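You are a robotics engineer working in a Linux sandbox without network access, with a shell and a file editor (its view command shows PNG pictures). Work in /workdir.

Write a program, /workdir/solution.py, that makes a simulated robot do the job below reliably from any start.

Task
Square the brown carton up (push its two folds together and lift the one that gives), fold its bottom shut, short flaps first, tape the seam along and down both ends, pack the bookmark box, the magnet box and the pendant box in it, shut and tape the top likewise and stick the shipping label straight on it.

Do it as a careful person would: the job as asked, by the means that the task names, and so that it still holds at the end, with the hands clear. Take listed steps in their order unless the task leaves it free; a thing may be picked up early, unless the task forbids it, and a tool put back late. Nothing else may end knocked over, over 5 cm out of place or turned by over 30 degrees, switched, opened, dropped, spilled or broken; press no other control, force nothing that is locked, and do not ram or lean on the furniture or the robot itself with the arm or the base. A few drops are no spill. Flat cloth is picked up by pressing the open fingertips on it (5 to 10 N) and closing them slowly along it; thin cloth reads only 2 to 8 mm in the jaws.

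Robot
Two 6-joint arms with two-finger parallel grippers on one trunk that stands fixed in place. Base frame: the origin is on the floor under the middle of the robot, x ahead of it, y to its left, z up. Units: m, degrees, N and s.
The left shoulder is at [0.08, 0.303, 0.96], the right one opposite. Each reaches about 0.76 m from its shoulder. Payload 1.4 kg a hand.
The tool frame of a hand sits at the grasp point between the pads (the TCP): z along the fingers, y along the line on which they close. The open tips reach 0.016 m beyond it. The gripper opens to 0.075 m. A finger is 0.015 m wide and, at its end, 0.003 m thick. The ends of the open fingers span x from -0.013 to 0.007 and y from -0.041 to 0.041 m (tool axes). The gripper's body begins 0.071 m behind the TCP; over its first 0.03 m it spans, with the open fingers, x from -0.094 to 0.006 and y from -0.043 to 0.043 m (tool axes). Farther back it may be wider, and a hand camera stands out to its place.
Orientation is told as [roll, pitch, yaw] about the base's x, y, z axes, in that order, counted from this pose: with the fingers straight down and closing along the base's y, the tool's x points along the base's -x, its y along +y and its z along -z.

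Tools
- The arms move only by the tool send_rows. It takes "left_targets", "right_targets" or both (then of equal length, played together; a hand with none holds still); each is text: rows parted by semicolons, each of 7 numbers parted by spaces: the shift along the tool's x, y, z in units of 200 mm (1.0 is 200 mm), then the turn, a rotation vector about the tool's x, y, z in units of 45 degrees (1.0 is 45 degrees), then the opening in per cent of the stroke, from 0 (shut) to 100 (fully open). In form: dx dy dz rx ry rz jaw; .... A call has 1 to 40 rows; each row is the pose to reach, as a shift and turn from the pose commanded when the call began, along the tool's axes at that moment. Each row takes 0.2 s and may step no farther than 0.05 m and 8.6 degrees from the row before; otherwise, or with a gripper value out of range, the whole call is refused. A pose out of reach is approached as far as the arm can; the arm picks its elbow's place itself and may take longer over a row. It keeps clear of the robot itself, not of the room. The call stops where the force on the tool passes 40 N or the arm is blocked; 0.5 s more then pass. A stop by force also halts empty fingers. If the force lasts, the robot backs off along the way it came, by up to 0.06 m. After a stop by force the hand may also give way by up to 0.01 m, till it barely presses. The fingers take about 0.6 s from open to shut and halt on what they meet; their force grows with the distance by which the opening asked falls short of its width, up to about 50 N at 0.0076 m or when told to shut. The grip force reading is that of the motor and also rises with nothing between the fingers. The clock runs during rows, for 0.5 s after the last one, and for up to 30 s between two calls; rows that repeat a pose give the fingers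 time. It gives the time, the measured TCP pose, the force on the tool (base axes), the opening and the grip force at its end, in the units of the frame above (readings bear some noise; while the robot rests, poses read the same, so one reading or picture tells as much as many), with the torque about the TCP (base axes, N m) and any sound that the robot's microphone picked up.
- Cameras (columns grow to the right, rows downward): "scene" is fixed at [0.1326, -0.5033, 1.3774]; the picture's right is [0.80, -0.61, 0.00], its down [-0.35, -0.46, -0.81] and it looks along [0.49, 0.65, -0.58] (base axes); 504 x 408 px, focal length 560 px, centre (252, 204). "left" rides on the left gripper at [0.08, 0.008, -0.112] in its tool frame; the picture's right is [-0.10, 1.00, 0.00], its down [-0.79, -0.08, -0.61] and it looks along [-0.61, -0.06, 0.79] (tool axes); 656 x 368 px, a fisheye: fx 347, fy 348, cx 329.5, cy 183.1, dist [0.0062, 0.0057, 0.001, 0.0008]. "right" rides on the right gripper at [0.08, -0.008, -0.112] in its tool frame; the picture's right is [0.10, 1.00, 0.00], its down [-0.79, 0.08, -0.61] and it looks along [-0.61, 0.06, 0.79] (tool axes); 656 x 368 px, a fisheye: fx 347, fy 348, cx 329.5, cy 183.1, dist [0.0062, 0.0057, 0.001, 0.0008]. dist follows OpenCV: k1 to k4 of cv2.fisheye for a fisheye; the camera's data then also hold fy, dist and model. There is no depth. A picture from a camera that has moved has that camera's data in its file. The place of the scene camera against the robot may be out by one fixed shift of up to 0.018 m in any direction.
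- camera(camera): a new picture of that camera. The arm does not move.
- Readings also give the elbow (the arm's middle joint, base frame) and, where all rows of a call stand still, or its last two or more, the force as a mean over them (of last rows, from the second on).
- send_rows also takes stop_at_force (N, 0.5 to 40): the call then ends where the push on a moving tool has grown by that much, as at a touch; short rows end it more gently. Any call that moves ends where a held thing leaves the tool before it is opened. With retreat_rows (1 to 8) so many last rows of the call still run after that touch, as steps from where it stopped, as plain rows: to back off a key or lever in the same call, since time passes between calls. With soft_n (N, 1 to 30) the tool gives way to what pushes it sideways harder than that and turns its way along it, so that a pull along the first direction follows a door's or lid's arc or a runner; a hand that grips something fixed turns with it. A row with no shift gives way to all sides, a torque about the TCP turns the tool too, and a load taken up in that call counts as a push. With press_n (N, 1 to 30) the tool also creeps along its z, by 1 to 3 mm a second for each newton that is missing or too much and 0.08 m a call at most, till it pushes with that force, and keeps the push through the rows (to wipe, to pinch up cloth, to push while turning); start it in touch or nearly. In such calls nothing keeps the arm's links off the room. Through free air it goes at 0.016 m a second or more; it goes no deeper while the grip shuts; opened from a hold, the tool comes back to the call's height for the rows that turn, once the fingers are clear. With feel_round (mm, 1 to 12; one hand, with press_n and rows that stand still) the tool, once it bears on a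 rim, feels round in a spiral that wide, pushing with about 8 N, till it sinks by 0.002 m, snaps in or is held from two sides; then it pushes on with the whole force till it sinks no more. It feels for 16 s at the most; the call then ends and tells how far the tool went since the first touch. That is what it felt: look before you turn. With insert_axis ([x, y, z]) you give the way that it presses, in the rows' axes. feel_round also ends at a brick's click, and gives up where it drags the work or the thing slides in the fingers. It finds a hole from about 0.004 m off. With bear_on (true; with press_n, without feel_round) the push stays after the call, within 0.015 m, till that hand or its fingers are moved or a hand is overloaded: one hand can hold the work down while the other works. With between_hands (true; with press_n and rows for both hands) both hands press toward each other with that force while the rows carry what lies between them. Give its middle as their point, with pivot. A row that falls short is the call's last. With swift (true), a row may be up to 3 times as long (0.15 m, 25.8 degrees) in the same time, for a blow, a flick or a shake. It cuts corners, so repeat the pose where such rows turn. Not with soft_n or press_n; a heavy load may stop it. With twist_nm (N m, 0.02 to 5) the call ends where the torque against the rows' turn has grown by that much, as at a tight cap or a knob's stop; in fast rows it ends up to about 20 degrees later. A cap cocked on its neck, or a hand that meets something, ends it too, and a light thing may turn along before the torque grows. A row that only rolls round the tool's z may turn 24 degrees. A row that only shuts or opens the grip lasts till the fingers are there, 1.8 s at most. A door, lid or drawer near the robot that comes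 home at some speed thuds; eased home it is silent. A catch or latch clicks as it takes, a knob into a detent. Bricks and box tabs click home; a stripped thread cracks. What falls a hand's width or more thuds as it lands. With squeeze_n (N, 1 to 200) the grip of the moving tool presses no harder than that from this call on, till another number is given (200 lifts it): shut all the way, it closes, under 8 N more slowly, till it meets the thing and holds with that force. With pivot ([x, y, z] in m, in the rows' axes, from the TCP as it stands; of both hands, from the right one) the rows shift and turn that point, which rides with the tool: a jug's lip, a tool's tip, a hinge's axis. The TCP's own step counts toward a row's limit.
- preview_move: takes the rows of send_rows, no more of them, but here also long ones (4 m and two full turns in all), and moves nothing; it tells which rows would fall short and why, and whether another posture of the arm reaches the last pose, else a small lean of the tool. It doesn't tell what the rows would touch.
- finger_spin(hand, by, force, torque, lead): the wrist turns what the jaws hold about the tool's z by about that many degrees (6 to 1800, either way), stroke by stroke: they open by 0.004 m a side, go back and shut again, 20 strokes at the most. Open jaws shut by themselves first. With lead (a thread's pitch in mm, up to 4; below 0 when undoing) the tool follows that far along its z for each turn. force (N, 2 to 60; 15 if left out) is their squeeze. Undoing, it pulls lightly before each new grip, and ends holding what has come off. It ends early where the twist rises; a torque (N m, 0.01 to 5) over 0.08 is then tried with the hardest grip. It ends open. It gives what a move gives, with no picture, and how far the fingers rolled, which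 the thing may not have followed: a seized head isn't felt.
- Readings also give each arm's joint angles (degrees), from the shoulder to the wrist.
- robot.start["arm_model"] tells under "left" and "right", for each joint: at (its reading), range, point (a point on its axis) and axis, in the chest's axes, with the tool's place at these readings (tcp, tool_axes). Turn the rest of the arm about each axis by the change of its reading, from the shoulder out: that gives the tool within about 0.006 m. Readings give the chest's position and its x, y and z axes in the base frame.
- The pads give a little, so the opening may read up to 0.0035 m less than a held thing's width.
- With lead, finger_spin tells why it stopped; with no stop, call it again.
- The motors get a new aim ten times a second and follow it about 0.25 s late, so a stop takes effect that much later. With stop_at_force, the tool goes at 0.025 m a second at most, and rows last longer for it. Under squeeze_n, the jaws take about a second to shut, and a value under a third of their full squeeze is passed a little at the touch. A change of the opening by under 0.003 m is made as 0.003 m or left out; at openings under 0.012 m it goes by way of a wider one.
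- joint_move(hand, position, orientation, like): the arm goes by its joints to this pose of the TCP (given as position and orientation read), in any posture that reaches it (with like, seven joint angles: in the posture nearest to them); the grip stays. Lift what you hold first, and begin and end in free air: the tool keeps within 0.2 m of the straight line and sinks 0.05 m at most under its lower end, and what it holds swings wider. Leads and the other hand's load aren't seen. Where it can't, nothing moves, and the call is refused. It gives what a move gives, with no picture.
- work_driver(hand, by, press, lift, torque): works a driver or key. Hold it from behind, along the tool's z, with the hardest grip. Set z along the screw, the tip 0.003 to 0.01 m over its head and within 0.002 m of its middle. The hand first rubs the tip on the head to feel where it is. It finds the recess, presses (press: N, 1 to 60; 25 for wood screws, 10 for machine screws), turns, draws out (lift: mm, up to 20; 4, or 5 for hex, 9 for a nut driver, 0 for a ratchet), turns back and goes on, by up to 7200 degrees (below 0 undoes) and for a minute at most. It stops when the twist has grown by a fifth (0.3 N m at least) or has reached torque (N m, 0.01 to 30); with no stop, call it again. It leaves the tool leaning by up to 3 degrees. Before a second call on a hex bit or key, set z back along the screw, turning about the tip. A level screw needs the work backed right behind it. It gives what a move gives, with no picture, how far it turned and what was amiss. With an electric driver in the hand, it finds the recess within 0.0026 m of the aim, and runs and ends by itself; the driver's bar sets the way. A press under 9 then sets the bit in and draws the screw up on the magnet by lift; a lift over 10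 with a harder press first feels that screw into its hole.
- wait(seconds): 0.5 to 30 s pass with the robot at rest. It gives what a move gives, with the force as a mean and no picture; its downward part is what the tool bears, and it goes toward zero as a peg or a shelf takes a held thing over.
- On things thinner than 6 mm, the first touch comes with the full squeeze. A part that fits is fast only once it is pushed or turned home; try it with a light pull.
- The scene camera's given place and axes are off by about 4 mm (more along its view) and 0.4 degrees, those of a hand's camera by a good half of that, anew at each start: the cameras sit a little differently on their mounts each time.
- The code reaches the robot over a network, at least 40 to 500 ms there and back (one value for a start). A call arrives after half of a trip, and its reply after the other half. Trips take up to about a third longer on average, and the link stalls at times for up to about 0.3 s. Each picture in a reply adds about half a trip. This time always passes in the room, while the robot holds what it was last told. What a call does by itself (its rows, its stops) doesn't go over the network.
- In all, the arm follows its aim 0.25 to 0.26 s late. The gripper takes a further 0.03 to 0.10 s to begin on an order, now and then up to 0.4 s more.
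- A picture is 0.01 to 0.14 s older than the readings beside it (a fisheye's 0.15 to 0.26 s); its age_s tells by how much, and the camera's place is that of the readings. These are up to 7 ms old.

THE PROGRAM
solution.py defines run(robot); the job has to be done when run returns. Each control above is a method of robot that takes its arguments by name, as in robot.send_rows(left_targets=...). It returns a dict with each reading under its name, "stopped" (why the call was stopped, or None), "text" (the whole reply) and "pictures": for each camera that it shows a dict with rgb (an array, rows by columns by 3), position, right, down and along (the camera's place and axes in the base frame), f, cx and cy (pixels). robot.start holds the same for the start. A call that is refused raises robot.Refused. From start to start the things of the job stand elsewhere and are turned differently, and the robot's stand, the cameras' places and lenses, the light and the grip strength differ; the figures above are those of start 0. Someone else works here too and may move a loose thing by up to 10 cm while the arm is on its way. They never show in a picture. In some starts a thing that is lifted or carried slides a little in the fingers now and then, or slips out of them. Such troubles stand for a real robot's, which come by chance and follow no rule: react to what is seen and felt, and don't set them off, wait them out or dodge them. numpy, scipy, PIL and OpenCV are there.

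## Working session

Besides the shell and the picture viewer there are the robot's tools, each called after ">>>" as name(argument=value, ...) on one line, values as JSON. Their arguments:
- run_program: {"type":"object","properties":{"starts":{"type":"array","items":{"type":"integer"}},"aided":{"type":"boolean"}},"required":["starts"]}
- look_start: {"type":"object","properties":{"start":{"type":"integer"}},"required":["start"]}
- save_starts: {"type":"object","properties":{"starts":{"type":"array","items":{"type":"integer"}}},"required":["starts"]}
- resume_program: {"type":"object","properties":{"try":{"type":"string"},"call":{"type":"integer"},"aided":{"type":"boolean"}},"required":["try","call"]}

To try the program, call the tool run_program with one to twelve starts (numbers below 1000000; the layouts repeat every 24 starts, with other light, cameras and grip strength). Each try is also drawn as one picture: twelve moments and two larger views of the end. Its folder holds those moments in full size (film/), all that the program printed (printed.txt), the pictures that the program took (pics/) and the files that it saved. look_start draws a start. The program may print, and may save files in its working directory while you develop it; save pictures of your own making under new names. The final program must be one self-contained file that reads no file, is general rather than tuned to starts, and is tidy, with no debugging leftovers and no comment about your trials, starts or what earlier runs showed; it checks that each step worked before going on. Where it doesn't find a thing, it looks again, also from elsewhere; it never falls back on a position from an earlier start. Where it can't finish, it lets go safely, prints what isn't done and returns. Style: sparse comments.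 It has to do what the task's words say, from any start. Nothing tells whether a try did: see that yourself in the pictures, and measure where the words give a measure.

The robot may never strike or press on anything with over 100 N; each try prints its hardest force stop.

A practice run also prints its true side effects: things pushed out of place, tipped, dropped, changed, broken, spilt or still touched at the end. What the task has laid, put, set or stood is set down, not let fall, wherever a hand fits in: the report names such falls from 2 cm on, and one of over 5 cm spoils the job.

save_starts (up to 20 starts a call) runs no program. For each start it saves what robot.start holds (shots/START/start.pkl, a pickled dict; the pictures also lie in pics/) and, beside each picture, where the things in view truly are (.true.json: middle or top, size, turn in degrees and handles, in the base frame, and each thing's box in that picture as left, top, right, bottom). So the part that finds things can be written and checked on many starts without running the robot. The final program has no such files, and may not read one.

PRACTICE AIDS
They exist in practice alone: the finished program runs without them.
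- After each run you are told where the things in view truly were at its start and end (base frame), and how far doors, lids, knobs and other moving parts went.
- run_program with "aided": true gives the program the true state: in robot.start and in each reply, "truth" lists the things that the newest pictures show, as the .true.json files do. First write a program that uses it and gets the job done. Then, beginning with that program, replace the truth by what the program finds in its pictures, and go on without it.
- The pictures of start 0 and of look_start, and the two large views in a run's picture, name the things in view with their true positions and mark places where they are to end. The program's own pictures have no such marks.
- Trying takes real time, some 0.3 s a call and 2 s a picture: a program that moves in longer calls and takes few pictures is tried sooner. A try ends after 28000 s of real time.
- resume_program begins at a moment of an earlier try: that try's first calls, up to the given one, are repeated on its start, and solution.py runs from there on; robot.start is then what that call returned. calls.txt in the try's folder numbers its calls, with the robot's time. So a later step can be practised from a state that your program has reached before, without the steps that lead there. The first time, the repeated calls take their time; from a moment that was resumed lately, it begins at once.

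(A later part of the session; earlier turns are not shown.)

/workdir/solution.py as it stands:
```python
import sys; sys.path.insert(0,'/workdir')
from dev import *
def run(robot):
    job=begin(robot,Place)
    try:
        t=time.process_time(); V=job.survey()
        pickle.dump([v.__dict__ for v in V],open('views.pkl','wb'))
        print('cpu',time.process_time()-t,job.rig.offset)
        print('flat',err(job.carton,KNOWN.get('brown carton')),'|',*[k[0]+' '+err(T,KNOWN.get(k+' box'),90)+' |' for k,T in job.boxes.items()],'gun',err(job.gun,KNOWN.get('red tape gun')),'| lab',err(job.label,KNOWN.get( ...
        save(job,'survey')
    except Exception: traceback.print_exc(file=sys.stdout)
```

```bash
cd /workdir && cat olddev.py
```

```text
# development loader: everything in src/ in one namespace, plus helpers
import glob, pickle, json, os, sys, time
for _f in sorted(glob.glob('/workdir/src/*.py')):
    exec(compile(open(_f).read(), _f, 'exec'))
np.set_printoptions(precision=4, suppress=True, linewidth=170)
KNOWN = {}
def truth(reply):
    t = reply.get('truth') or []
    if isinstance(t, dict): t = t['things']
    d = {x['name'].replace('brown carton ', ''): x for x in t}
    KNOWN.update(d)
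    return d
def angles(d):
    return ' '.join(f"{''.join(w[0] if w!='back' else 'k' for w in k.split()[:-1])}{'W' if k.endswith('wall') else ''}={v['now']:.0f}" for k, v in sorted(d.items()) if 'now' in v)
def st(rig, tag='', hands=HANDS):
    s = f"[#{rig.robot.n} {rig.last['t']:.0f}s] {tag}"
    for h in hands:
        e = (rig.at[h][:3, 3] - rig.cmd[h][:3, 3]) * 1000
        s += f" | {h[0]} p={rig.at[h][:3,3].round(3)} e={e.round(0)} {gap(rig.at[h],rig.cmd[h])[1]:.1f}d F={rig.force(h)} o={rig.opening(h)*1000:.1f}"
    if rig.last['stopped']: s += ' STOP ' + str(rig.last['stopped'])
    extra = {k: v for k, v in rig.last.items() if not k.startswith(('left_', 'right_', 'chest')) and k not in ('t', 'stopped', 'text', 'pictures', 'truth', 'arm_model') and 'joints allow' not in k}
    print(s)
def snap(rig, cam='scene', tag=''):
    v = rig.look(cam); d = truth(rig.seen)
    c = d.get('brown carton')
    print('   ', tag, cam[0], angles({k:x for k,x in d.items() if 'wall' in k and k[0]!='b' or abs(x.get('now',0))>1.5 and 'flap' in k}), (c['centre'], c['yaw'], c['tilt']) if c else '')
    return v, d
def start_truth(n):
    T = {}
    for s in (n % 24, n % 24 + 24):
        for c in ('scene', 'left', 'right'):
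            f = f'/workdir/shots/{s}/pics/000_{c}.true.json'
            if os.path.exists(f):
                for t in json.load(open(f))['things']: T[t['name'].replace('brown carton ', '')] = t
    return T
CAL={1:{'left':[0.63,0.87,-0.91,0.97,3.4,-3.09],'right':[-0.17,1.03,-1.18,0.68,-0.16,-2.63]},
     11:{'left':[-0.47,1.22,-1.01,1.63,0.27,-3.08],'right':[0.25,0.8,-1.01,1.92,2.28,1.18]}}
class Counted:
    # counts calls and stores the rig's state before each, so that a try can be resumed
    def __init__(self,robot,n0=0):
        self._r=robot; self.n=n0; self.start=robot.start; self.Refused=robot.Refused; self.rig=None; self.f=open('states.pkl','wb'); self.txt=open('texts.txt','w')
    def save(self):
        if self.rig is not None:
            pickle.dump((self.n,{k:v for k,v in self.rig.__dict__.items() if k not in('robot','seen')},dict(KNOWN)),self.f); self.f.flush()
    def __getattr__(self,name):
        def call(**kw):
            self.save(); self.n+=1
            r=getattr(self._r,name)(**kw)
            odd={k:v for k,v in r.items() if not k.startswith(('left_','right_','chest')) and 'joints allow' not in k and k not in('t','stopped','text','pictures','truth','arm_model','stops so far')}
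            if name!='camera': self.txt.write(f'#{self.n} {name} '+r['text']+'\n'); self.txt.flush()
            if odd and name!='camera': print(f'   !#{self.n}',str(odd)[:300])
            return r
        return call
def devrig(robot,n=None,resume=None):
    import atexit
    r=Counted(robot,resume[1] if resume else 0)
    if resume:
        f=open(f'/workdir/runs/{resume[0]}/states.pkl','rb')
        while True:
            k,state,known=pickle.load(f)
            if k==resume[1]: break
        rig=Rig.__new__(Rig); rig.__dict__.update(state); rig.robot=r; KNOWN.update(known)
        if not hasattr(rig,'asked'): rig.asked={h:rig.corrected(h,rig.cmd[h],-1) for h in HANDS}
    else:
        rig=Rig(r); truth(robot.start)
        if n is not None:
            for h in HANDS: rig.set_offsets(h,CAL[n][h])
    r.rig=rig; atexit.register(r.save)
    sys.stdout=open('log.txt','w',buffering=1)
    return rig
def camaim(h,cam,target,down,tiltup=12):
    # tool pose whose camera is at cam and sees target a bit above the picture's middle
    z=unit(np.subtract(target,cam)); R=aim(z,-np.asarray(down,float))@rot(EY,37.7-tiltup)
    return pose(np.asarray(cam)-R@vec(0.08,0,-0.112),R)
def keep(v,name):
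    pickle.dump(v.__dict__,open(name+'.pkl','wb')); cv2.imwrite(name+'.png',v.rgb[...,::-1])
def load(f):
    v=View.__new__(View); v.__dict__=pickle.load(open(f,'rb')); return v
def ortho(v,T,xr,yr,res=0.0005,grid=0.02):
    # picture of the plane z=0 of frame T; x to the right, y up
    xs=np.arange(xr[0],xr[1],res);ys=np.arange(yr[1],yr[0],-res)
    P=np.stack([*np.meshgrid(xs,ys),np.zeros((len(ys),len(xs)))],-1)
    uv=v.project(apply(T,P)).astype(np.float32)
    im=cv2.remap(v.rgb[...,::-1],uv[...,0],uv[...,1],cv2.INTER_CUBIC).copy()
    if grid:
        for x in np.arange(np.ceil(xr[0]/grid)*grid,xr[1],grid):
            i=int(round((x-xr[0])/res)); im[::6,min(i,im.shape[1]-1)]=(0,255,0); cv2.putText(im,'%d'%round(x*1000),(i+2,im.shape[0]-4),0,0.35,(0,255,255))
        for y in np.arange(np.ceil(yr[0]/grid)*grid,yr[1],grid):
            j=int(round((yr[1]-y)/res)); im[min(j,im.shape[0]-1),::6]=(0,255,0); cv2.putText(im,'%d'%round(y*1000),(2,j-2),0,0.35,(0,255,255))
    return im
def tip(p,R,d=0.016,x=-0.003):
    return pose(np.asarray(p,float)-R@vec(x,0,d),R)
def stiff(rig,h):
    q=solve_arm(h,rig.read[h])[0]; qc=solve_arm(h,rig.corrected(h,rig.cmd[h],-1))[0]
    tau=-jacobian(h,q).T@np.r_[rig.force(h),rig.last[h+'_torque']]
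    return np.radians(qc-q),tau
def cframe(d):
    c=d['brown carton'] if 'brown carton' in d else KNOWN['brown carton']
    return flat_pose(*c['centre'][:2],c['yaw'])
ROLLER=vec(0.1415,-0.0505,0.0)
def ggrasp(al,rev,x,z=-0.005): return pose((x,-0.018,z),aim(-EZ*cos(al)+EX*sin(al),EX if rev else -EX))
def gunpose(p,psi,phi):
    t=vec(cos(psi),sin(psi),0); gx=-EZ*cos(phi)-t*sin(phi); gy=-t*cos(phi)+EZ*sin(phi)
    R=np.c_[gx,gy,np.cross(gx,gy)]
    return pose(p-R@ROLLER,R)
def gsnap(rig,cam,name=None):
    v=rig.look(cam); d=truth(rig.seen); g=d.get('red tape gun')
    if name: keep(v,name)
    print('    gun',{k:x for k,x in g.items() if k not in('name','box')} if g else None,[(k,x) for k,x in d.items() if 'tape' in k and 'gun' not in k])
    return v,g
def viewpose(h,cam,target,spread=0.04,zmin=0.86):
    best=(-1e9,None)
    for d in [np.zeros(3)]+[s*e*spread for e in np.eye(3) for s in (-1,1)]:
        z=unit(np.subtract(target,cam+d)); a=unit(np.cross(z,EZ+EX*0.01))
        for roll in range(0,360,15):
            for up in (6,14):
                T=camaim(h,cam+d,target,rot(z,roll)@a,up)
                s=min(room(h,T),25)-norm(d)*100-1000*max(0,zmin-T[2,3])
                if s>best[0]: best=(s,T)
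    return best[1]
HREV=ggrasp(0,1,-0.046)
def gcmd(p,psi,phi,F=(0,0,0)):
    G=gunpose(np.asarray(p,float),psi,phi)
    return pushing('right',G@HREV,(EZ*4.7,apply(G,(0.025,-0.005,-0.003))),(np.asarray(F,float),np.asarray(p,float)))
def gst(rig,tag):
    G=rig.at['right']@inv(HREV); p=apply(G,ROLLER)
    print(f"[#{rig.robot.n}] {tag} roller={p.round(3)} gx={G[:3,0].round(2)} F={rig.force('right')-vec(0,0,-4.7)} o={rig.opening('right')*1000:.1f}",rig.last['stopped'] or '',[v for k,v in rig.last.items() if 'sound' in k or 'hear' in k])
def csnap(rig,cam,name=None):
    v=rig.look(cam); d=truth(rig.seen); c=d.get('brown carton'); g=d.get('red tape gun')
    if name: keep(v,name)
    print('     ',name,c and (c['centre'],c['yaw'],c['tilt']),g and (g['centre'],g['tilt']),[k for k in d if 'tape' in k and 'gun' not in k])
    return v
def kframe(d):
    l,r=vec(*d['left wall']['centre']),vec(*d['right wall']['centre'])
    u=unit(r-l); v=-unit(d['left wall']['axis']); v=unit(v-u*(u@v))
    return pose((l+r)/2,np.c_[u,v,np.cross(u,v)])
def blocks():
    B=[]
    for k,t in KNOWN.items():
        if k.endswith('box') or k in('label feeder','red tape gun'): B.append(Block(flat_pose(*t['centre'][:2],t['yaw'],t['centre'][2]),np.array(t['size'])/2))
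    return B+[Block(pose((-0.1,0,0.45)),(0.25,0.6,0.45))]
def ksnap(rig,name=None,cams=('scene','left','right')):
    d={}
    for c in cams:
        v=rig.look(c); d.update(truth(rig.seen))
        if name and c==cams[0]: keep(v,name)
        if 'left wall' in d and 'right wall' in d: break
    K=kframe(d) if 'left wall' in d and 'right wall' in d else None
    print('    K',None if K is None else (K[:3,3].round(3),'u',K[:3,0].round(2),'v',K[:3,1].round(2)),angles({k:x for k,x in d.items() if k=='left wall' or abs(x.get('now',0))>2 and 'flap' in k}))
    return K
def clamp(h,gam,dl,side,at=(0,0),gap=0):
    n=EX if h=='left' else -EX
    z=n*cos(gam)+vec(0,sin(dl),-cos(dl))*sin(gam)
    return tip(vec(0,*at)-n*(0.1135+gap),aim(z,n*side),x=0.007 if side>0 else -0.013)
def plan_clamp(h,path,at,jaw=0.06,dls=range(-180,180,5)):
    B=blocks(); best=(-1e9,)
    for side,gam in ((1,20),(1,12),(-1,30),(-1,26),(-1,18)):
        for dl in dls:
            H=clamp(h,gam,dl,side,at); m=99
            for K in path:
                m=min(m,room(h,K@H))
                if m<best[0]: break
            else:
                m=min(m,min(clearance(arm_balls(h,K@H,jaw),B) for K in path)*1000)
                if m>best[0]: best=(m,gam,dl,side)
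    return best
def roll_path(K0,c1,yaw1,ang,top=0.90,n=7):
    # ang about u (right-handed); ends level at c1
    y0=heading(K0[:3,0]); P=[]
    for s in np.linspace(0,1,n):
        R=rot(EZ,wrap(yaw1-y0)*s)@K0[:3,:3]@rot(EX,ang*s); c=K0[:3,3]*(1-s)+np.asarray(c1)*s
        low=abs(R[2,1])*0.1262+abs(R[2,2])*0.0785
        P.append(pose((c[0],c[1],TABLE+low+0.015),R))
    return [K0]+P+[shifted(P[-1],-EZ*0.015)]
def kblock(K,half=(0.1135,0.1262,0.0785)): return Block(K,half)
def go(rig,h,T,extra=(),jaw=None,load=None):
    r=rig.move(**{h:free_way(rig,h,T,blocks()+list(extra),load,jaw)},speed=0.2,turn=40,jaw=jaw)
    if r: print('STOP in go',h,r); raise Failed(r)
def carry(rig,P,at=(0,0),F=7,jaw=0.06,name=None,dls=range(-180,180,5)):
    K0=P[0]; H={}
    for h in HANDS:
        b=plan_clamp(h,P,at,jaw,dls); print('   clamp',h,np.round(b,1)); H[h]=b[1:]
        if b[0]<2: raise Failed('no clamp')
    ps=lambda h,K,g=0:K@clamp(h,*H[h],at,g)
    for h in HANDS: go(rig,h,ps(h,K0,0.025),[kblock(K0)],jaw)
    def pr(h,K,F):
        n=K[:3,0]*(1 if h=='left' else -1); T=ps(h,K); return pushing(h,T,(n*F+EZ*0.4,apply(T,(0,0,0.016))))
    rig.move(**{h:[ps(h,K0,0.002),pr(h,K0,F)] for h in HANDS},speed=0.04,hold=2); st(rig,'clamped'); ksnap(rig,name and name+'0')
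    m=len(P)//2+1
    for i,part in enumerate((P[1:m],P[m:])):
        rig.move(**{h:[pr(h,K,F) for K in part] for h in HANDS},speed=0.08,turn=25,hold=1); st(rig,'carried'); ksnap(rig,name and name+str(i+1))
    rig.move(**{h:[ps(h,P[-1],0.002),ps(h,P[-1],0.025)] for h in HANDS},speed=0.04)
    return ksnap(rig,name and name+'3')
def ftool(C,h,tilt,pitch=20,skew=12):
    s=1 if h=='left' else -1; u,v=C[:3,0],C[:3,1]
    return rot(EZ,s*skew)@rot(u,pitch)@aim(-EZ*cos(tilt)+s*u*sin(tilt),-v)
def fpose(C,h,a,z,tilt,pitch=20,skew=12,d=0.016):
    R=ftool(C,h,tilt,pitch,skew); s=1 if h=='left' else -1
    c=vec(0.007,0.003*np.sign(R[:,1]@C[:3,0]*s),d)
    return pose(apply(C,(a,0,z))-R@c,R)
def touch(rig,goals,most=12):
    # goals: hand -> pose about 4 mm over the table; returns how far under it each hand met the table
    rig.move(**{h:shifted(T,EZ*0.004) for h,T in goals.items()},speed=0.08)
    rig.move(**goals,speed=0.02,hold=1)
    f0={h:rig.force(h)[2] for h in goals}; lag0={h:rig.at[h][2,3]-rig.cmd[h][2,3] for h in goals}; out={}
    for i in range(1,most):
        todo=[h for h in goals if h not in out]
        if not todo: break
        rig.move(**{h:shifted(goals[h],-EZ*0.001*i) for h in todo},hold=1)
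        for h in todo:
            lag=rig.at[h][2,3]-rig.cmd[h][2,3]-lag0[h]; f=rig.force(h)[2]-f0[h]
            print('   ',h[0],i,round((rig.at[h][2,3]-goals[h][2,3])*1000,1),round(lag*1000,1),round(f,1))
            if lag>0.0012 and f>2 or f>7: out[h]=(rig.at[h][2,3]-goals[h][2,3],rig.cmd[h][2,3]-goals[h][2,3])
    return out
def square(rig,C,C1,zb=0.0063):
    TL,TR=30,24
    for h,a,t in (('right',0.276,TR),('left',-0.12,TL)):
        go(rig,h,fpose(C,h,a,0.04,t),jaw=0)
    o=touch(rig,{'left':fpose(C,'left',-0.12,0.0028+0.003,TL),'right':fpose(C,'right',0.276,0.0023+0.003,TR)}); st(rig,'table')
    dz={'left':o['left'][1]+0.003+0.001,'right':o['right'][0]+0.003}; print(o)
    C=C@pose((-0.01,0,0))
    L=lambda C,a,z,t=TL:fpose(C,'left',a,z+dz['left'],t)
    Rr=lambda C,a,z,t=TR:fpose(C,'right',a,z+dz['right'],t)
    want=Rr(C,0.28,0.0023+zb)
    for i in range(2):
        rig.move(left=L(C,-0.11,0.0028),right=[Rr(C,0.284-0.002*i,0.0023+zb)],speed=0.03,hold=1)
        e=rig.at['right'][2,3]-want[2,3]; dz['right']-=e; print('e',e)
    def g(th,F,tl=30,C=C,zl=0.0028):
        u=C[:3,0]; a,z=0.15*cos(th),0.15*(sin(th)-sin(2)); w=unit(u*(0.22+a)+EZ*z)
        A,B=L(C,-0.11,zl,tl),Rr(C,0.11+a,0.0023+zb+z); tp=lambda T:apply(T,(0.007,0,0.016))
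        return pushing('left',A,(u*F*np.dot(w,u),tp(A))),pushing('right',B,(-w*F,tp(B)))
    for seq in ([(2,0)],[(2,6)],[(8,8)],[(8,11)],[(8,14)],[(8,17)],[(8,20)],[(8,25)],[(14,16),(20,12),(30,9),(40,7),(50,5),(60,4),(70,3),(80,3),(86,3,35)],[(86,3,35,blend(C,C1,s),0.008) for s in (0,0.5,1)]):
        if len(seq)==1 and KNOWN.get('left wall',{'now':0})['now']>5: continue
        P=[g(*s) for s in seq]
        rig.move(left=[p[0] for p in P],right=[p[1] for p in P],speed=0.06 if len(seq)>1 else 0.03,hold=2)
        st(rig,str(seq[-1][:2])); v,d=snap(rig,'left')
        if rig.last['stopped'] or seq==[(8,25)] and KNOWN['left wall']['now']<4: raise Failed('stop')
    return overbend(rig,C1,dz)
def overbend(rig,C1,dz):
    L=lambda C,a,z,t=30:fpose(C,'left',a,z+dz['left'],t)
    u=C1[:3,0]
    def corner(th,F,t=-40,lift=0):
        p=apply(C1,(0.1115+0.15*cos(th)+0.003,0,0.004+0.15*sin(th)+0.003+lift))
        dirn=unit(-EZ*cos(max(0,115-th))-u*sin(max(0,115-th)))
        return pushing('right',tip(p,ftool(C1,'right',t,28,0),0.003),(dirn*F,p))
    rig.move(right=[corner(88,4),corner(97,6)],hold=2,speed=0.04); snap(rig,'left')
    rig.move(left=[L(C1,-0.15,0.04,35),L(C1,-0.26,0.15,35)]); snap(rig,'left')
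    rig.move(right=[corner(t,6) for t in (105,115,125,134)],speed=0.05); rig.wait(15); st(rig,f'over',['right']); snap(rig,'left')
    rig.move(right=[corner(t,3) for t in (125,115,105)]+[shifted(corner(95,0),u*0.01+EZ*0.04)],speed=0.05)
    return ksnap(rig)
def kq(rig,name=None):
    d={}
    for c in ('scene','left','right'):
        v=rig.look(c); d.update(truth(rig.seen))
        if name and c=='scene': keep(v,name)
        if 'left wall' in d and 'right wall' in d: return kframe(d)
def kp(K): return f"c={K[:3,3].round(3)} yaw={heading(K[:3,0]):.0f} uz={K[2,0]:.2f} vz={K[2,1]:.2f} "+angles({k:x for k,x in KNOWN.items() if k=='left wall' or abs(x.get('now',0))>2 and 'flap' in k})
def level(K): return flat_pose(K[0,3],K[1,3],heading(K[:3,0]))
def hinge(C,h,p,pitch,F=0,g=0,tilt=30,skew=0):
    # C: level frame (x=u); p: point on the carton's middle plane
    n=C[:3,0]*(1 if h=='left' else -1); R=ftool(C,h,tilt,pitch,skew)
    c=vec(-0.003,0.003*np.sign(R[:,1]@n),0.016); q=p-n*(0.1135+g); T=pose(q-R@c,R)
    return pushing(h,T,(n*F+EZ*0.6*(F>0),q))
def flaps(rig,name=None,cams=('scene',)):
    for c in cams:
        v=rig.look(c); d=truth(rig.seen)
        if name and c==cams[0]: keep(v,name)
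    K=kframe(KNOWN); print('     ',name,kp(K),[(k,x) for k,x in KNOWN.items() if 'tape' in k and 'gun' not in k] or '')
    return K
def sflap(C,h,th,zs=0.1725,r=0.05,tilt=30,pitch=20,w=-0.01,g=0,F=0):
    s=1 if h=='left' else -1; n=C[:3,0]*s
    d=n*sin(th)+EZ*cos(th); m=-n*cos(th)+EZ*sin(th)
    q=apply(C,(-s*0.11,w,zs))+d*r+m*(0.0035+g); R=ftool(C,h,tilt,pitch,0)
    c=min([vec(x,y,0.016) for x in (0.006,-0.012) for y in (-0.003,0.003)],key=lambda c:(R@c)@m)
    T=pose(q-R@vec(-0.003,0,0.016)-m*((R@(c-vec(-0.003,0,0.016)))@m),R)
    return pushing(h,T,(-m*F,q))
def lflap(C,h,th,zl=0.1769,r=0.05,tilt=30,lean=0,a=0,g=0,F=0,flip=1):
    s=1 if h=='right' else -1; n=C[:3,1]*s; u=C[:3,0]
    d=n*sin(th)+EZ*cos(th); m=-n*cos(th)+EZ*sin(th)
    q=apply(C,(a,-s*0.075,zl))+d*r+m*(0.0035+g); R=rot(n,lean)@aim(-EZ*cos(tilt)+n*sin(tilt),u*flip)
    c=min([vec(x,y,0.016) for x in (0.006,-0.012) for y in (-0.003,0.003)],key=lambda c:(R@c)@m)
    T=pose(q-R@vec(-0.003,0,0.016)-m*((R@(c-vec(-0.003,0,0.016)))@m),R)
    return pushing(h,T,(-m*F,q))
def longflaps(rig,C,zl=0.1769,seqs=((10,),(20,),(35,),(50,65),(80,90),(95,))):
    O={'left':dict(tilt=15,lean=45,flip=-1,a=-0.02,zl=zl),'right':dict(tilt=30,lean=0,flip=1,a=-0.02,zl=zl)}
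    rig.move(**{h:[shifted(rig.cmd[h],EZ*0.03+C[:3,0]*(0.05 if h=='right' else -0.05))] for h in HANDS},speed=0.08)
    B=[Block(shifted(C,EZ*(zl+0.075)/2),(0.114,0.079,(zl+0.077)/2))]
    for h in HANDS: go(rig,h,lflap(C,h,0,g=0.025,**O[h]),B)
    rig.move(**{h:[lflap(C,h,0,g=0.003,**O[h])] for h in HANDS},speed=0.05,hold=1); flaps(rig,'a0')
    for i,seq in enumerate(seqs):
        rig.move(**{h:[lflap(C,h,t,F=4,**O[h]) for t in seq] for h in HANDS},speed=0.05,hold=1); st(rig,str(seq[-1])); flaps(rig,f'a{i+1}')
        if seq[-1]>=35 and KNOWN['front bottom flap']['now']<seq[-1]-22: raise Failed('jam')
    return O
def lang(rig,C,h,kw,zl):
    s=1 if h=='right' else -1; n=C[:3,1]*s
    T0=lflap(C,h,45,**kw); q=apply(C,(kw['a'],-s*0.075,zl))
    best=min(np.arange(-10,110,1.0),key=lambda t:abs((rig.at[h][:3,3]-lflap(C,h,t,**kw)[:3,3])@(n*cos(t)-EZ*sin(t))))
    return best,(rig.at[h][:3,3]-lflap(C,h,best,**kw)[:3,3])@(n*sin(best)+EZ*cos(best))
def longflaps(rig,C,zl=0.1769,r=0.06):
    O={'left':dict(tilt=15,lean=45,flip=-1,a=-0.02,zl=zl,r=r),'right':dict(tilt=30,lean=0,flip=1,a=-0.02,zl=zl,r=r)}
    rig.move(**{h:[shifted(rig.cmd[h],EZ*0.03+C[:3,0]*(0.05 if h=='right' else -0.05))] for h in HANDS},speed=0.08)
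    B=[Block(shifted(C,EZ*(zl+0.075)/2),(0.114,0.079,(zl+0.077)/2))]
    for h in HANDS: go(rig,h,lflap(C,h,0,g=0.025,**O[h]),B)
    rig.move(**{h:[lflap(C,h,0,g=0.003,**O[h])] for h in HANDS},speed=0.05,hold=1); flaps(rig,'a0')
    F=3.0; th=0
    for i in range(22):
        goal=min(th+9,92)
        rig.move(**{h:lflap(C,h,goal,F=F,**O[h]) for h in HANDS},speed=0.05,hold=1)
        A=[lang(rig,C,h,O[h],zl) for h in HANDS]; th=np.mean([a[0] for a in A])
        print(f'[#{rig.robot.n}] goal {goal:.0f} F {F:.1f}',[(float(a[0]),round(a[1]*1000)) for a in A],rig.force('left'),rig.force('right'),end=''); flaps(rig,f'a{i+1}' if i%3==0 else None)
        if th>88: break
        F=np.clip(F+0.35*(goal-th-2),2,13)
    return O
def lhold(C,a,z,F=0,lean=45,Fu=0):
    u=C[:3,0]; R=aim(-EZ*cos(lean)+u*sin(lean),-u); q=apply(C,(a,0,z))
    return pushing('left',pose(q-R@vec(0.007,0,0.016),R),(-EZ*F+u*Fu,q))
def turn_gun(rig,G2,B=()):
    up=lambda T,d:shifted(T,EZ*d)
    g=KNOWN['red tape gun']; G=flat_pose(*g['centre'][:2],g['yaw'],0.769); H=ggrasp(25,0,-0.058)
    go(rig,'right',up(G@H,0.08),B,jaw={'right':0.045}['right'])
    rig.move(right=up(G@H,0.004),speed=0.08,hold=2); rig.grip('right',0); st(rig,'grip',['right'])
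    rig.move(right=[up(G@H,0.04),up(G2@H,0.04),up(G2@H,0.003)],speed=0.08,hold=2)
    rig.grip('right',0.045); rig.move(right=up(G2@H,0.1)); v,g=gsnap(rig,'scene')
    return flat_pose(*g['centre'][:2],g['yaw'],0.769) if g else G2
def take_gun(rig,G2,B=()):
    up=lambda T,d:shifted(T,EZ*d)
    go(rig,'right',up(G2@HREV,0.08),B,jaw=0.04)
    rig.move(right=up(G2@HREV,0.002),speed=0.08,hold=2); rig.grip('right',0); st(rig,'grip',['right'])
    rig.move(right=up(G2@HREV,0.08),speed=0.08,hold=1); gsnap(rig,'scene')
GUNB=np.vstack([chain((-0.145,-0.018,0,0.017),(-0.02,-0.018,0,0.017),6),[(0.037,0.0075,0,0.058),(0.095,-0.035,0,0.032),(0.1415,-0.0505,0,0.026)]])
def rballs(T): return np.vstack([arm_balls('right',T,0.022),placed(T@inv(HREV),GUNB)])
def ltop(C,a,b,z,F=0,Fu=0,tilt=25,pitch=-12,roll=-90):
    u=C[:3,0]; R=rot(u,-pitch)@aim(-EZ*cos(tilt)+u*sin(tilt),-u)@rot(EZ,roll); q=apply(C,(a,b,z))
    return pushing('left',tip(q,R),(-EZ*F+u*Fu,q))
def gunblocks(T):
    G=T@inv(HREV)
    return [Block(G@pose((-0.085,-0.018,0)),(0.07,0.013,0.016)),Block(G@pose((0.037,0.0075,0)),(0.052,0.052,0.03)),Block(G@pose((0.12,-0.04,0)),(0.035,0.025,0.03))]
def put_gun(rig,G2):
    up=lambda T,d:shifted(T,EZ*d); T=up(G2@HREV,0.1)
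    rig.move(right=joint_line('right',solve_arm('right',rig.cmd['right'])[0],solve_arm('right',T)[0])[:-1]+[T])
    rig.move(right=[up(G2@HREV,0.02),up(G2@HREV,0.003)],speed=0.05,hold=2); st(rig,'gun down',['right'])
    rig.grip('right',0.045); rig.move(right=T); gsnap(rig,'scene')
def lsnap(rig,name,cams):
    for i,c in enumerate(cams):
        v=rig.look(c); d=truth(rig.seen); keep(v,f'a{name}{i}')
    print('     label',{k:x for k,x in KNOWN['shipping label'].items() if k in('centre','yaw','tilt','foot_top_z')})
```

```bash
cd /workdir; cat t13.py t14.py t15.py; ls runs | tail -30
```

```text
from dev import *
from multiprocessing import Pool
def gravity(h,q):
    up,fo,wr,T=arm_frames(h,q); s=MIRROR[h]
    m=[(1.4,apply(up,(0,0,0.13))),(1.0,apply(fo,(0.12,0,0.05))),(0.4,apply(wr,(0,0,-0.06))),(0.75,apply(T,(-0.035,0,-0.11)))]
    J=[(up[:3,3],up[:3,1],0),(fo[:3,3],fo[:3,1],1),(wr[:3,3],wr[:3,1],2),(apply(wr,(0,0,-WRIST)),-s*wr[:3,0],3),(apply(wr,(0,0,-WRIST)),s*T[:3,2],3)]
    return np.array([0]+[sum(np.dot(np.cross(p-o,(0,0,-9.81*w)),a) for w,p in m[k:]) for o,a,k in J])
def data(run,C,h):
    V=[]
    for d in pickle.load(open(f'runs/{run}/views.pkl','rb')):
        v=View.__new__(View); v.__dict__=d
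        if v.name==h: V.append(v)
    D=[]; last=None
    for v in V:
        q=solve_arm(h,v.read)[0]; m=match_flat(v,C)
        if m is not None and last is not None: D.append((v,m,q,gravity(h,q),np.tanh((q-last)/2)))
        last=q
    return D
TERMS={'grav':6,'sgn':6,'dir':6,'lens':3,'gain':6,'geo':9}
def job(a):
    run,C,h=a; D=data(run,C,h); out=[f'{run} {h} n={len(D)} pts={[len(d[1][0]) for d in D]}']
    f0=D[0][0].f.copy(); c0=D[0][0].c.copy()
    for use in ((),('grav',),('sgn',),('dir',),('lens',),('gain',),('grav','dir'),('grav','sgn','lens')):
        n=12+sum(TERMS[k] for k in use)
        def f(x):
            P={k:np.zeros(n) for k,n in TERMS.items()}; i=12
            for k in use: P[k]=x[i:i+TERMS[k]]; i+=TERMS[k]
            e=[]
            for v,m,q,g,dr in D:
                dq=x[:6]+P['grav']*g*vec(0,.2,.3,2,2,4)+P['sgn']*np.tanh(g/0.03)+P['dir']*dr+P['gain']*(q-vec(0,20,90,45,90,0))/60
                v.f=f0*(1+P['lens'][0]*0.01); v.c=c0+P['lens'][1:]*2
                eye=arm_frames(h,q+dq)[-1]@inv(arm_frames(h,q)[-1])@v.given@nudge(x[6:12])
                e.append(misfit(v,m,C,eye)*0.25)
            return np.r_[np.concatenate(e),x[:6]/3,x[6:9]/2.5,x[9:12]/0.3,x[12:]/1]
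        s=least_squares(f,np.zeros(n)); out.append(f'  {"+".join(use):14s} rms {np.sqrt(np.mean(s.fun[:-n]**2))*4:.2f} off {s.x[:6].round(1)} mount {s.x[6:12].round(1)} {s.x[12:].round(2) if len(use)<2 else ""}')
    return '\n'.join(out)
if __name__=='__main__':
    J=[(r,C,h) for r,C in (('052_start1',flat_pose(0.359,-0.075,-83)),('052_start9',flat_pose(0.532,-0.168,-94))) for h in HANDS]
    with Pool(2) as p: print('\n'.join(p.map(job,J)))
from t13 import *
def landmarks(n,v):
    T=start_truth(n); L=[]
    for k,(c,size) in BOXES.items():
        t=T[k+' box']; P=flat_pose(*t['centre'][:2],t['yaw']); L.append((v.field(c,pixels(v,P,0.016)),cuboid(size*(-.5,-.5,0),size*(.5,.5,1),0.005),P))
    g={1:(0.442,-0.443,-9),9:(0.583,-0.516,2)}[n]; L.append((v.field('red',3),GUN_EDGES,flat_pose(*g)))
    return L
np.set_printoptions(precision=1,floatmode='fixed',formatter={'float':'{:6.1f}'.format})
ims=[]
for run,n,C,h in (('052_start9',9,flat_pose(0.532,-0.168,-94),'right'),('052_start1',1,flat_pose(0.359,-0.075,-83),'right'),('052_start1',1,flat_pose(0.359,-0.075,-83),'left')):
    print(run,h)
    for v,m,q,g,dr in data(run,C,h):
        x=least_squares(lambda x:np.r_[misfit(v,m,C,v.given@nudge(x)),x/100],np.zeros(6)).x
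        L=landmarks(n,v)
        for reach in (8,3):
            M=[(m,C)]+[(trace(v,f,e,P,reach,v.given@nudge(x)),P) for f,e,P in L]
            s=least_squares(lambda x:np.concatenate([misfit(v,a,P,v.given@nudge(x)) for a,P in M]),x,loss='cauchy',f_scale=1); x=s.x
        T=v.given@nudge(x)@inv(v.given)@v.read
        w=np.degrees(logm(T[:3,:3]@v.read[:3,:3].T)); A=rot(EZ,MIRROR[h]*q[0]); print('q',q,'dp',(T[:3,3]-v.read[:3,3])*1000,'w base',w,'arm',w@A,'tool',w@v.read[:3,:3],len(s.fun))
        if h=='right':
            im=v.rgb[...,::-1].copy()
            for a,P in M:
                for p in a[1]: cv2.circle(im,tuple(int(round(c)) for c in p),1,(0,255,0),-1)
            ims.append(cv2.resize(im,None,fx=0.55,fy=0.55,interpolation=cv2.INTER_AREA))
ims+=[ims[0]*0]*(-len(ims)%5)
cv2.imwrite('v/m.png',np.vstack([np.hstack(ims[i:i+5]) for i in range(0,len(ims),5)]))
from t13 import *
def landmarks(n,v):
    T=start_truth(n); L=[]
    for k,(c,size) in BOXES.items():
        t=T[k+' box']; P=flat_pose(*t['centre'][:2],t['yaw']); L.append((v.field(c,pixels(v,P,0.016)),cuboid(size*(-.5,-.5,0),size*(.5,.5,1),0.005),P))
    return L
TERMS={'off':6,'tool':6,'grav':6,'sgn':6,'dir':6,'lens':3,'base':6}
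def job(a):
    run,C,h=a; D=[d for d in data(run,C,h) if len(d[1][0])>80]; out=[f'{run} {h} n={len(D)}']
    f0=D[0][0].f.copy(); c0=D[0][0].c.copy()
    for use in (('tool',),('tool','off'),('tool','off','grav'),('tool','off','sgn'),('tool','off','dir'),('tool','off','lens'),('tool','off','base'),('tool','off','grav','sgn','dir')):
        n=sum(TERMS[k] for k in use)
        def f(x):
            P={k:np.zeros(n) for k,n in TERMS.items()}; i=0
            for k in use: P[k]=x[i:i+TERMS[k]]; i+=TERMS[k]
            e=[]
            for v,m,q,g,dr in D:
                dq=P['off']*2+0.5*P['grav']*g*vec(0,.2,.3,2,2,4)+0.3*P['sgn']*np.tanh(g/0.03)+0.3*P['dir']*dr
                v.f=f0*(1+P['lens'][0]*0.01); v.c=c0+P['lens'][1:]*2
                eye=nudge(P['base']*(5,5,5,1,1,1))@arm_frames(h,q+dq)[-1]@nudge(P['tool']*5)@inv(arm_frames(h,q)[-1])@v.given
                e.append(misfit(v,m,C,eye)*0.25)
            return np.r_[np.concatenate(e),x]
        s=least_squares(f,np.zeros(n),loss='soft_l1',f_scale=0.5); x=s.x; out.append(f'  {"+".join(use):14s} rms {np.sqrt(np.mean(s.fun[:-n]**2))*4:.2f} tool {(x[:6]*5).round(1)} off {(x[6:12]*2).round(1)} {x[12:].round(1) if len(use)<4 else ""}')
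    return '\n'.join(out)
J=[(r,C,h) for r,C in (('052_start1',flat_pose(0.359,-0.075,-83)),('052_start9',flat_pose(0.532,-0.168,-94))) for h in HANDS]
with Pool(2) as p: print('\n'.join(p.map(job,J)))
024_start1
025_start1
026_start1
027_start1
028_start1
029_start1
030_start1
031_start1
032_start1
033_start1
034_start1
035_start1
036_start1
037_start1
038_start1
039_start1
040_start1
041_start1
042_start1
043_start1
044_start1
045_start1
046_start1
047_start1
048_start1
049_start1
050_start1
051_start1
052_start1
052_start9
```

```bash
cd /workdir && for r in 035 038 044 051; do d=$(ls -d runs/${r}_* | head -1); echo "#### $d"; cat $d/solution.py; done
```

```text
#### runs/035_start1
import sys; sys.path.insert(0,'/workdir')
from dev import *
def run(robot):
    rig=devrig(robot,1,('027_start1',44))
    K=kq(rig); C=level(K); K=pose(K[:3,3],C[:3,:3]); C1=flat_pose(0.41,-0.08,-65)
    H=apply(K,(0,-0.036,0.0)); F=5
    hg=lambda *a:hinge(*a,skew=9)
    for h in HANDS: go(rig,h,hg(C,h,H,30,0,0.025),[kblock(K)],0)
    rig.move(**{h:[hg(C,h,H,30,0,0.002),hg(C,h,H,30,F,0)] for h in HANDS},speed=0.04,hold=2); st(rig,'clamped')
    def way(*keys):
        P={h:[] for h in HANDS}
        for s,z,pitch in keys:
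            D=blend(C,C1,s); p=H*(1-s)+C1[:3,3]*s; p[2]=TABLE+z
            for h in HANDS: P[h].append(hg(D,h,p,pitch,F,0))
        print([room(h,*P[h]) for h in HANDS]); return P
    rig.move(**way((0,0.13,30),(0.1,0.17,30),(0.3,0.195,28),(0.5,0.2,25),(0.75,0.195,22),(1,0.19,20)),speed=0.06,hold=2); print('   ',kp(kq(rig,'a0')))
    rig.move(**way((1,0.174,20)),speed=0.03,hold=2); print('   ',kp(kq(rig,'a1')))
    rig.move(**way((1,0.162,20)),speed=0.03,hold=2); print('   ',kp(kq(rig,'a2'))); st(rig,'down')
    p=C1[:3,3]+EZ*0.162
    rig.move(**{h:[hg(C1,h,p,20,0,0.002),hg(C1,h,p,20,0,0.03),hg(C1,h,p+EZ*0.05,25,0,0.03)] for h in HANDS},speed=0.04); print('   ',kp(kq(rig,'a3')))
#### runs/038_start1
import sys; sys.path.insert(0,'/workdir')
from dev import *
def run(robot):
    rig=devrig(robot,1,('036_start1',73))
    C=flat_pose(0.404,-0.083,-64.5)
    for seq,hold in (((135,),30),((145,160),2),((160,175),10)):
        last=seq[-1]
        rig.move(**{h:[sflap(C,h,t,tilt=25 if hold==30 else 8,r=0.058,F=1 if hold==30 else 4) for t in seq] for h in HANDS},speed=0.04,hold=1); st(rig,str(last)); flaps(rig,f'a{last}')
        rig.wait(hold); flaps(rig)
        rig.move(**{h:[sflap(C,h,t,tilt=15,r=0.055) for t in range(last,50,-15)] for h in HANDS},speed=0.05,hold=1); flaps(rig); rig.wait(10); flaps(rig)
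        rig.move(**{h:[sflap(C,h,t,tilt=15,r=0.058,F=2) for t in (75,90,105,120,135)] for h in HANDS},speed=0.05)
#### runs/044_start1
import sys; sys.path.insert(0,'/workdir')
from dev import *
def run(robot):
    rig=devrig(robot,1,('043_start1',160))
    C=level(kframe(KNOWN)); u,v=C[:3,0],C[:3,1]; top=0.181; psi=heading(-u)
    B=[Block(shifted(C,EZ*0.09),(0.114,0.079,0.095))]
    rig.move(left=[lhold(C,-0.07,top+0.005),lhold(C,-0.12,top+0.04),lhold(C,-0.2,top+0.06)],speed=0.08); flaps(rig,'a0')
    go(rig,'left',arm_frames('left',vec(-10,25,100,30,15,-100))[-1],B)
    P=lambda a,z:apply(C,(a,0,z))
    def step(tag,poses,name,cams=('left',)):
        rig.move(right=poses,speed=0.04,turn=20,hold=2); gst(rig,tag); print('    ',apply(inv(C),apply(rig.at['right']@inv(HREV),ROLLER)).round(3),end='')
        for i,c in enumerate(cams): flaps(rig,f'a{name}{i}',(c,))
    step('top',[gcmd(P(-0.04,top+0.01),psi,10,-EZ*9)],1)
    step('top',[gcmd(P(-0.09,top+0.01),psi,30,-EZ*8)],2)
    step('lean',[gcmd(P(-0.105,top+0.01),psi,55,-EZ*6)],3)
    step('corner',[gcmd(P(-0.1135-0.012*cos(t),top-0.003+0.012*sin(t)),psi,55,(u*cos(t)-EZ*sin(t))*(2+t/30)) for t in (90,60,30)],4)
    step('corner',[gcmd(P(-0.1255,top-0.02),psi,55,u*1.5-EZ*1)],5)
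    step('down',[gcmd(P(-0.1255,top-0.055),psi,55,u*1.5-EZ*1)],6)
    step('tilt',[gcmd(P(-0.1255,top-0.055),psi,35,u*1.5-EZ*1)],7)
    step('tilt',[gcmd(P(-0.135,top-0.06),psi,15,u*1.5-EZ*1)],8,('left','scene'))
#### runs/051_start1
import sys; sys.path.insert(0,'/workdir')
from dev import *
def run(robot):
    rig=devrig(robot,1,('050_start1',222))
    C=level(kframe(KNOWN)); u,v=C[:3,0],C[:3,1]; top=0.181; print(C[:3,3],heading(u))
    B=[Block(shifted(C,EZ*0.09),(0.114,0.079,0.092))]
    w=-0.029
    Tl=lambda a,z,p=20:pose(apply(C,(a,w,top+z)),aim(u*cos(p)-EZ*sin(p),v))
    def Tr(a,z,F=0):
        q=apply(C,(a,w,top+z)); return pushing('right',tip(q,ftool(C,'right',25,15,0)),(-EZ*F,q))
    print(solve_arm('left',Tl(-0.057,0.012)),solve_arm('right',Tr(0.03,0)))
    go(rig,'right',Tr(0.14,0.07),B,jaw=0)
    rig.move(left=[shifted(rig.cmd['left'],EZ*0.06),Tl(-0.045,0.11)]); lsnap(rig,1,('left','right'))
    rig.move(left=Tl(-0.043,0.065),speed=0.04,hold=2); lsnap(rig,2,('right',))
    rig.move(left=[Tl(-0.05,0.04),Tl(-0.057,0.013)],speed=0.03,hold=2); st(rig,'low',['left']); lsnap(rig,3,('right',))
    rig.move(left=[Tl(-0.063,0.016)],speed=0.03,hold=2); st(rig,'tug',['left']); lsnap(rig,4,('right',))
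    rig.move(right=[Tr(0.03,0.02),Tr(0.03,0.002),Tr(0.03,0,5)],speed=0.05,hold=2); st(rig,'press'); lsnap(rig,5,('right',))
    rig.grip('left',0.008); lsnap(rig,6,('right',))
    rig.move(left=[Tl(-0.09,0.02)],speed=0.03,hold=2); st(rig,'out',['left']); lsnap(rig,7,('left',))
    rig.move(right=Tr(0.1,0.06),left=Tl(-0.13,0.06)); lsnap(rig,8,('right',))
```

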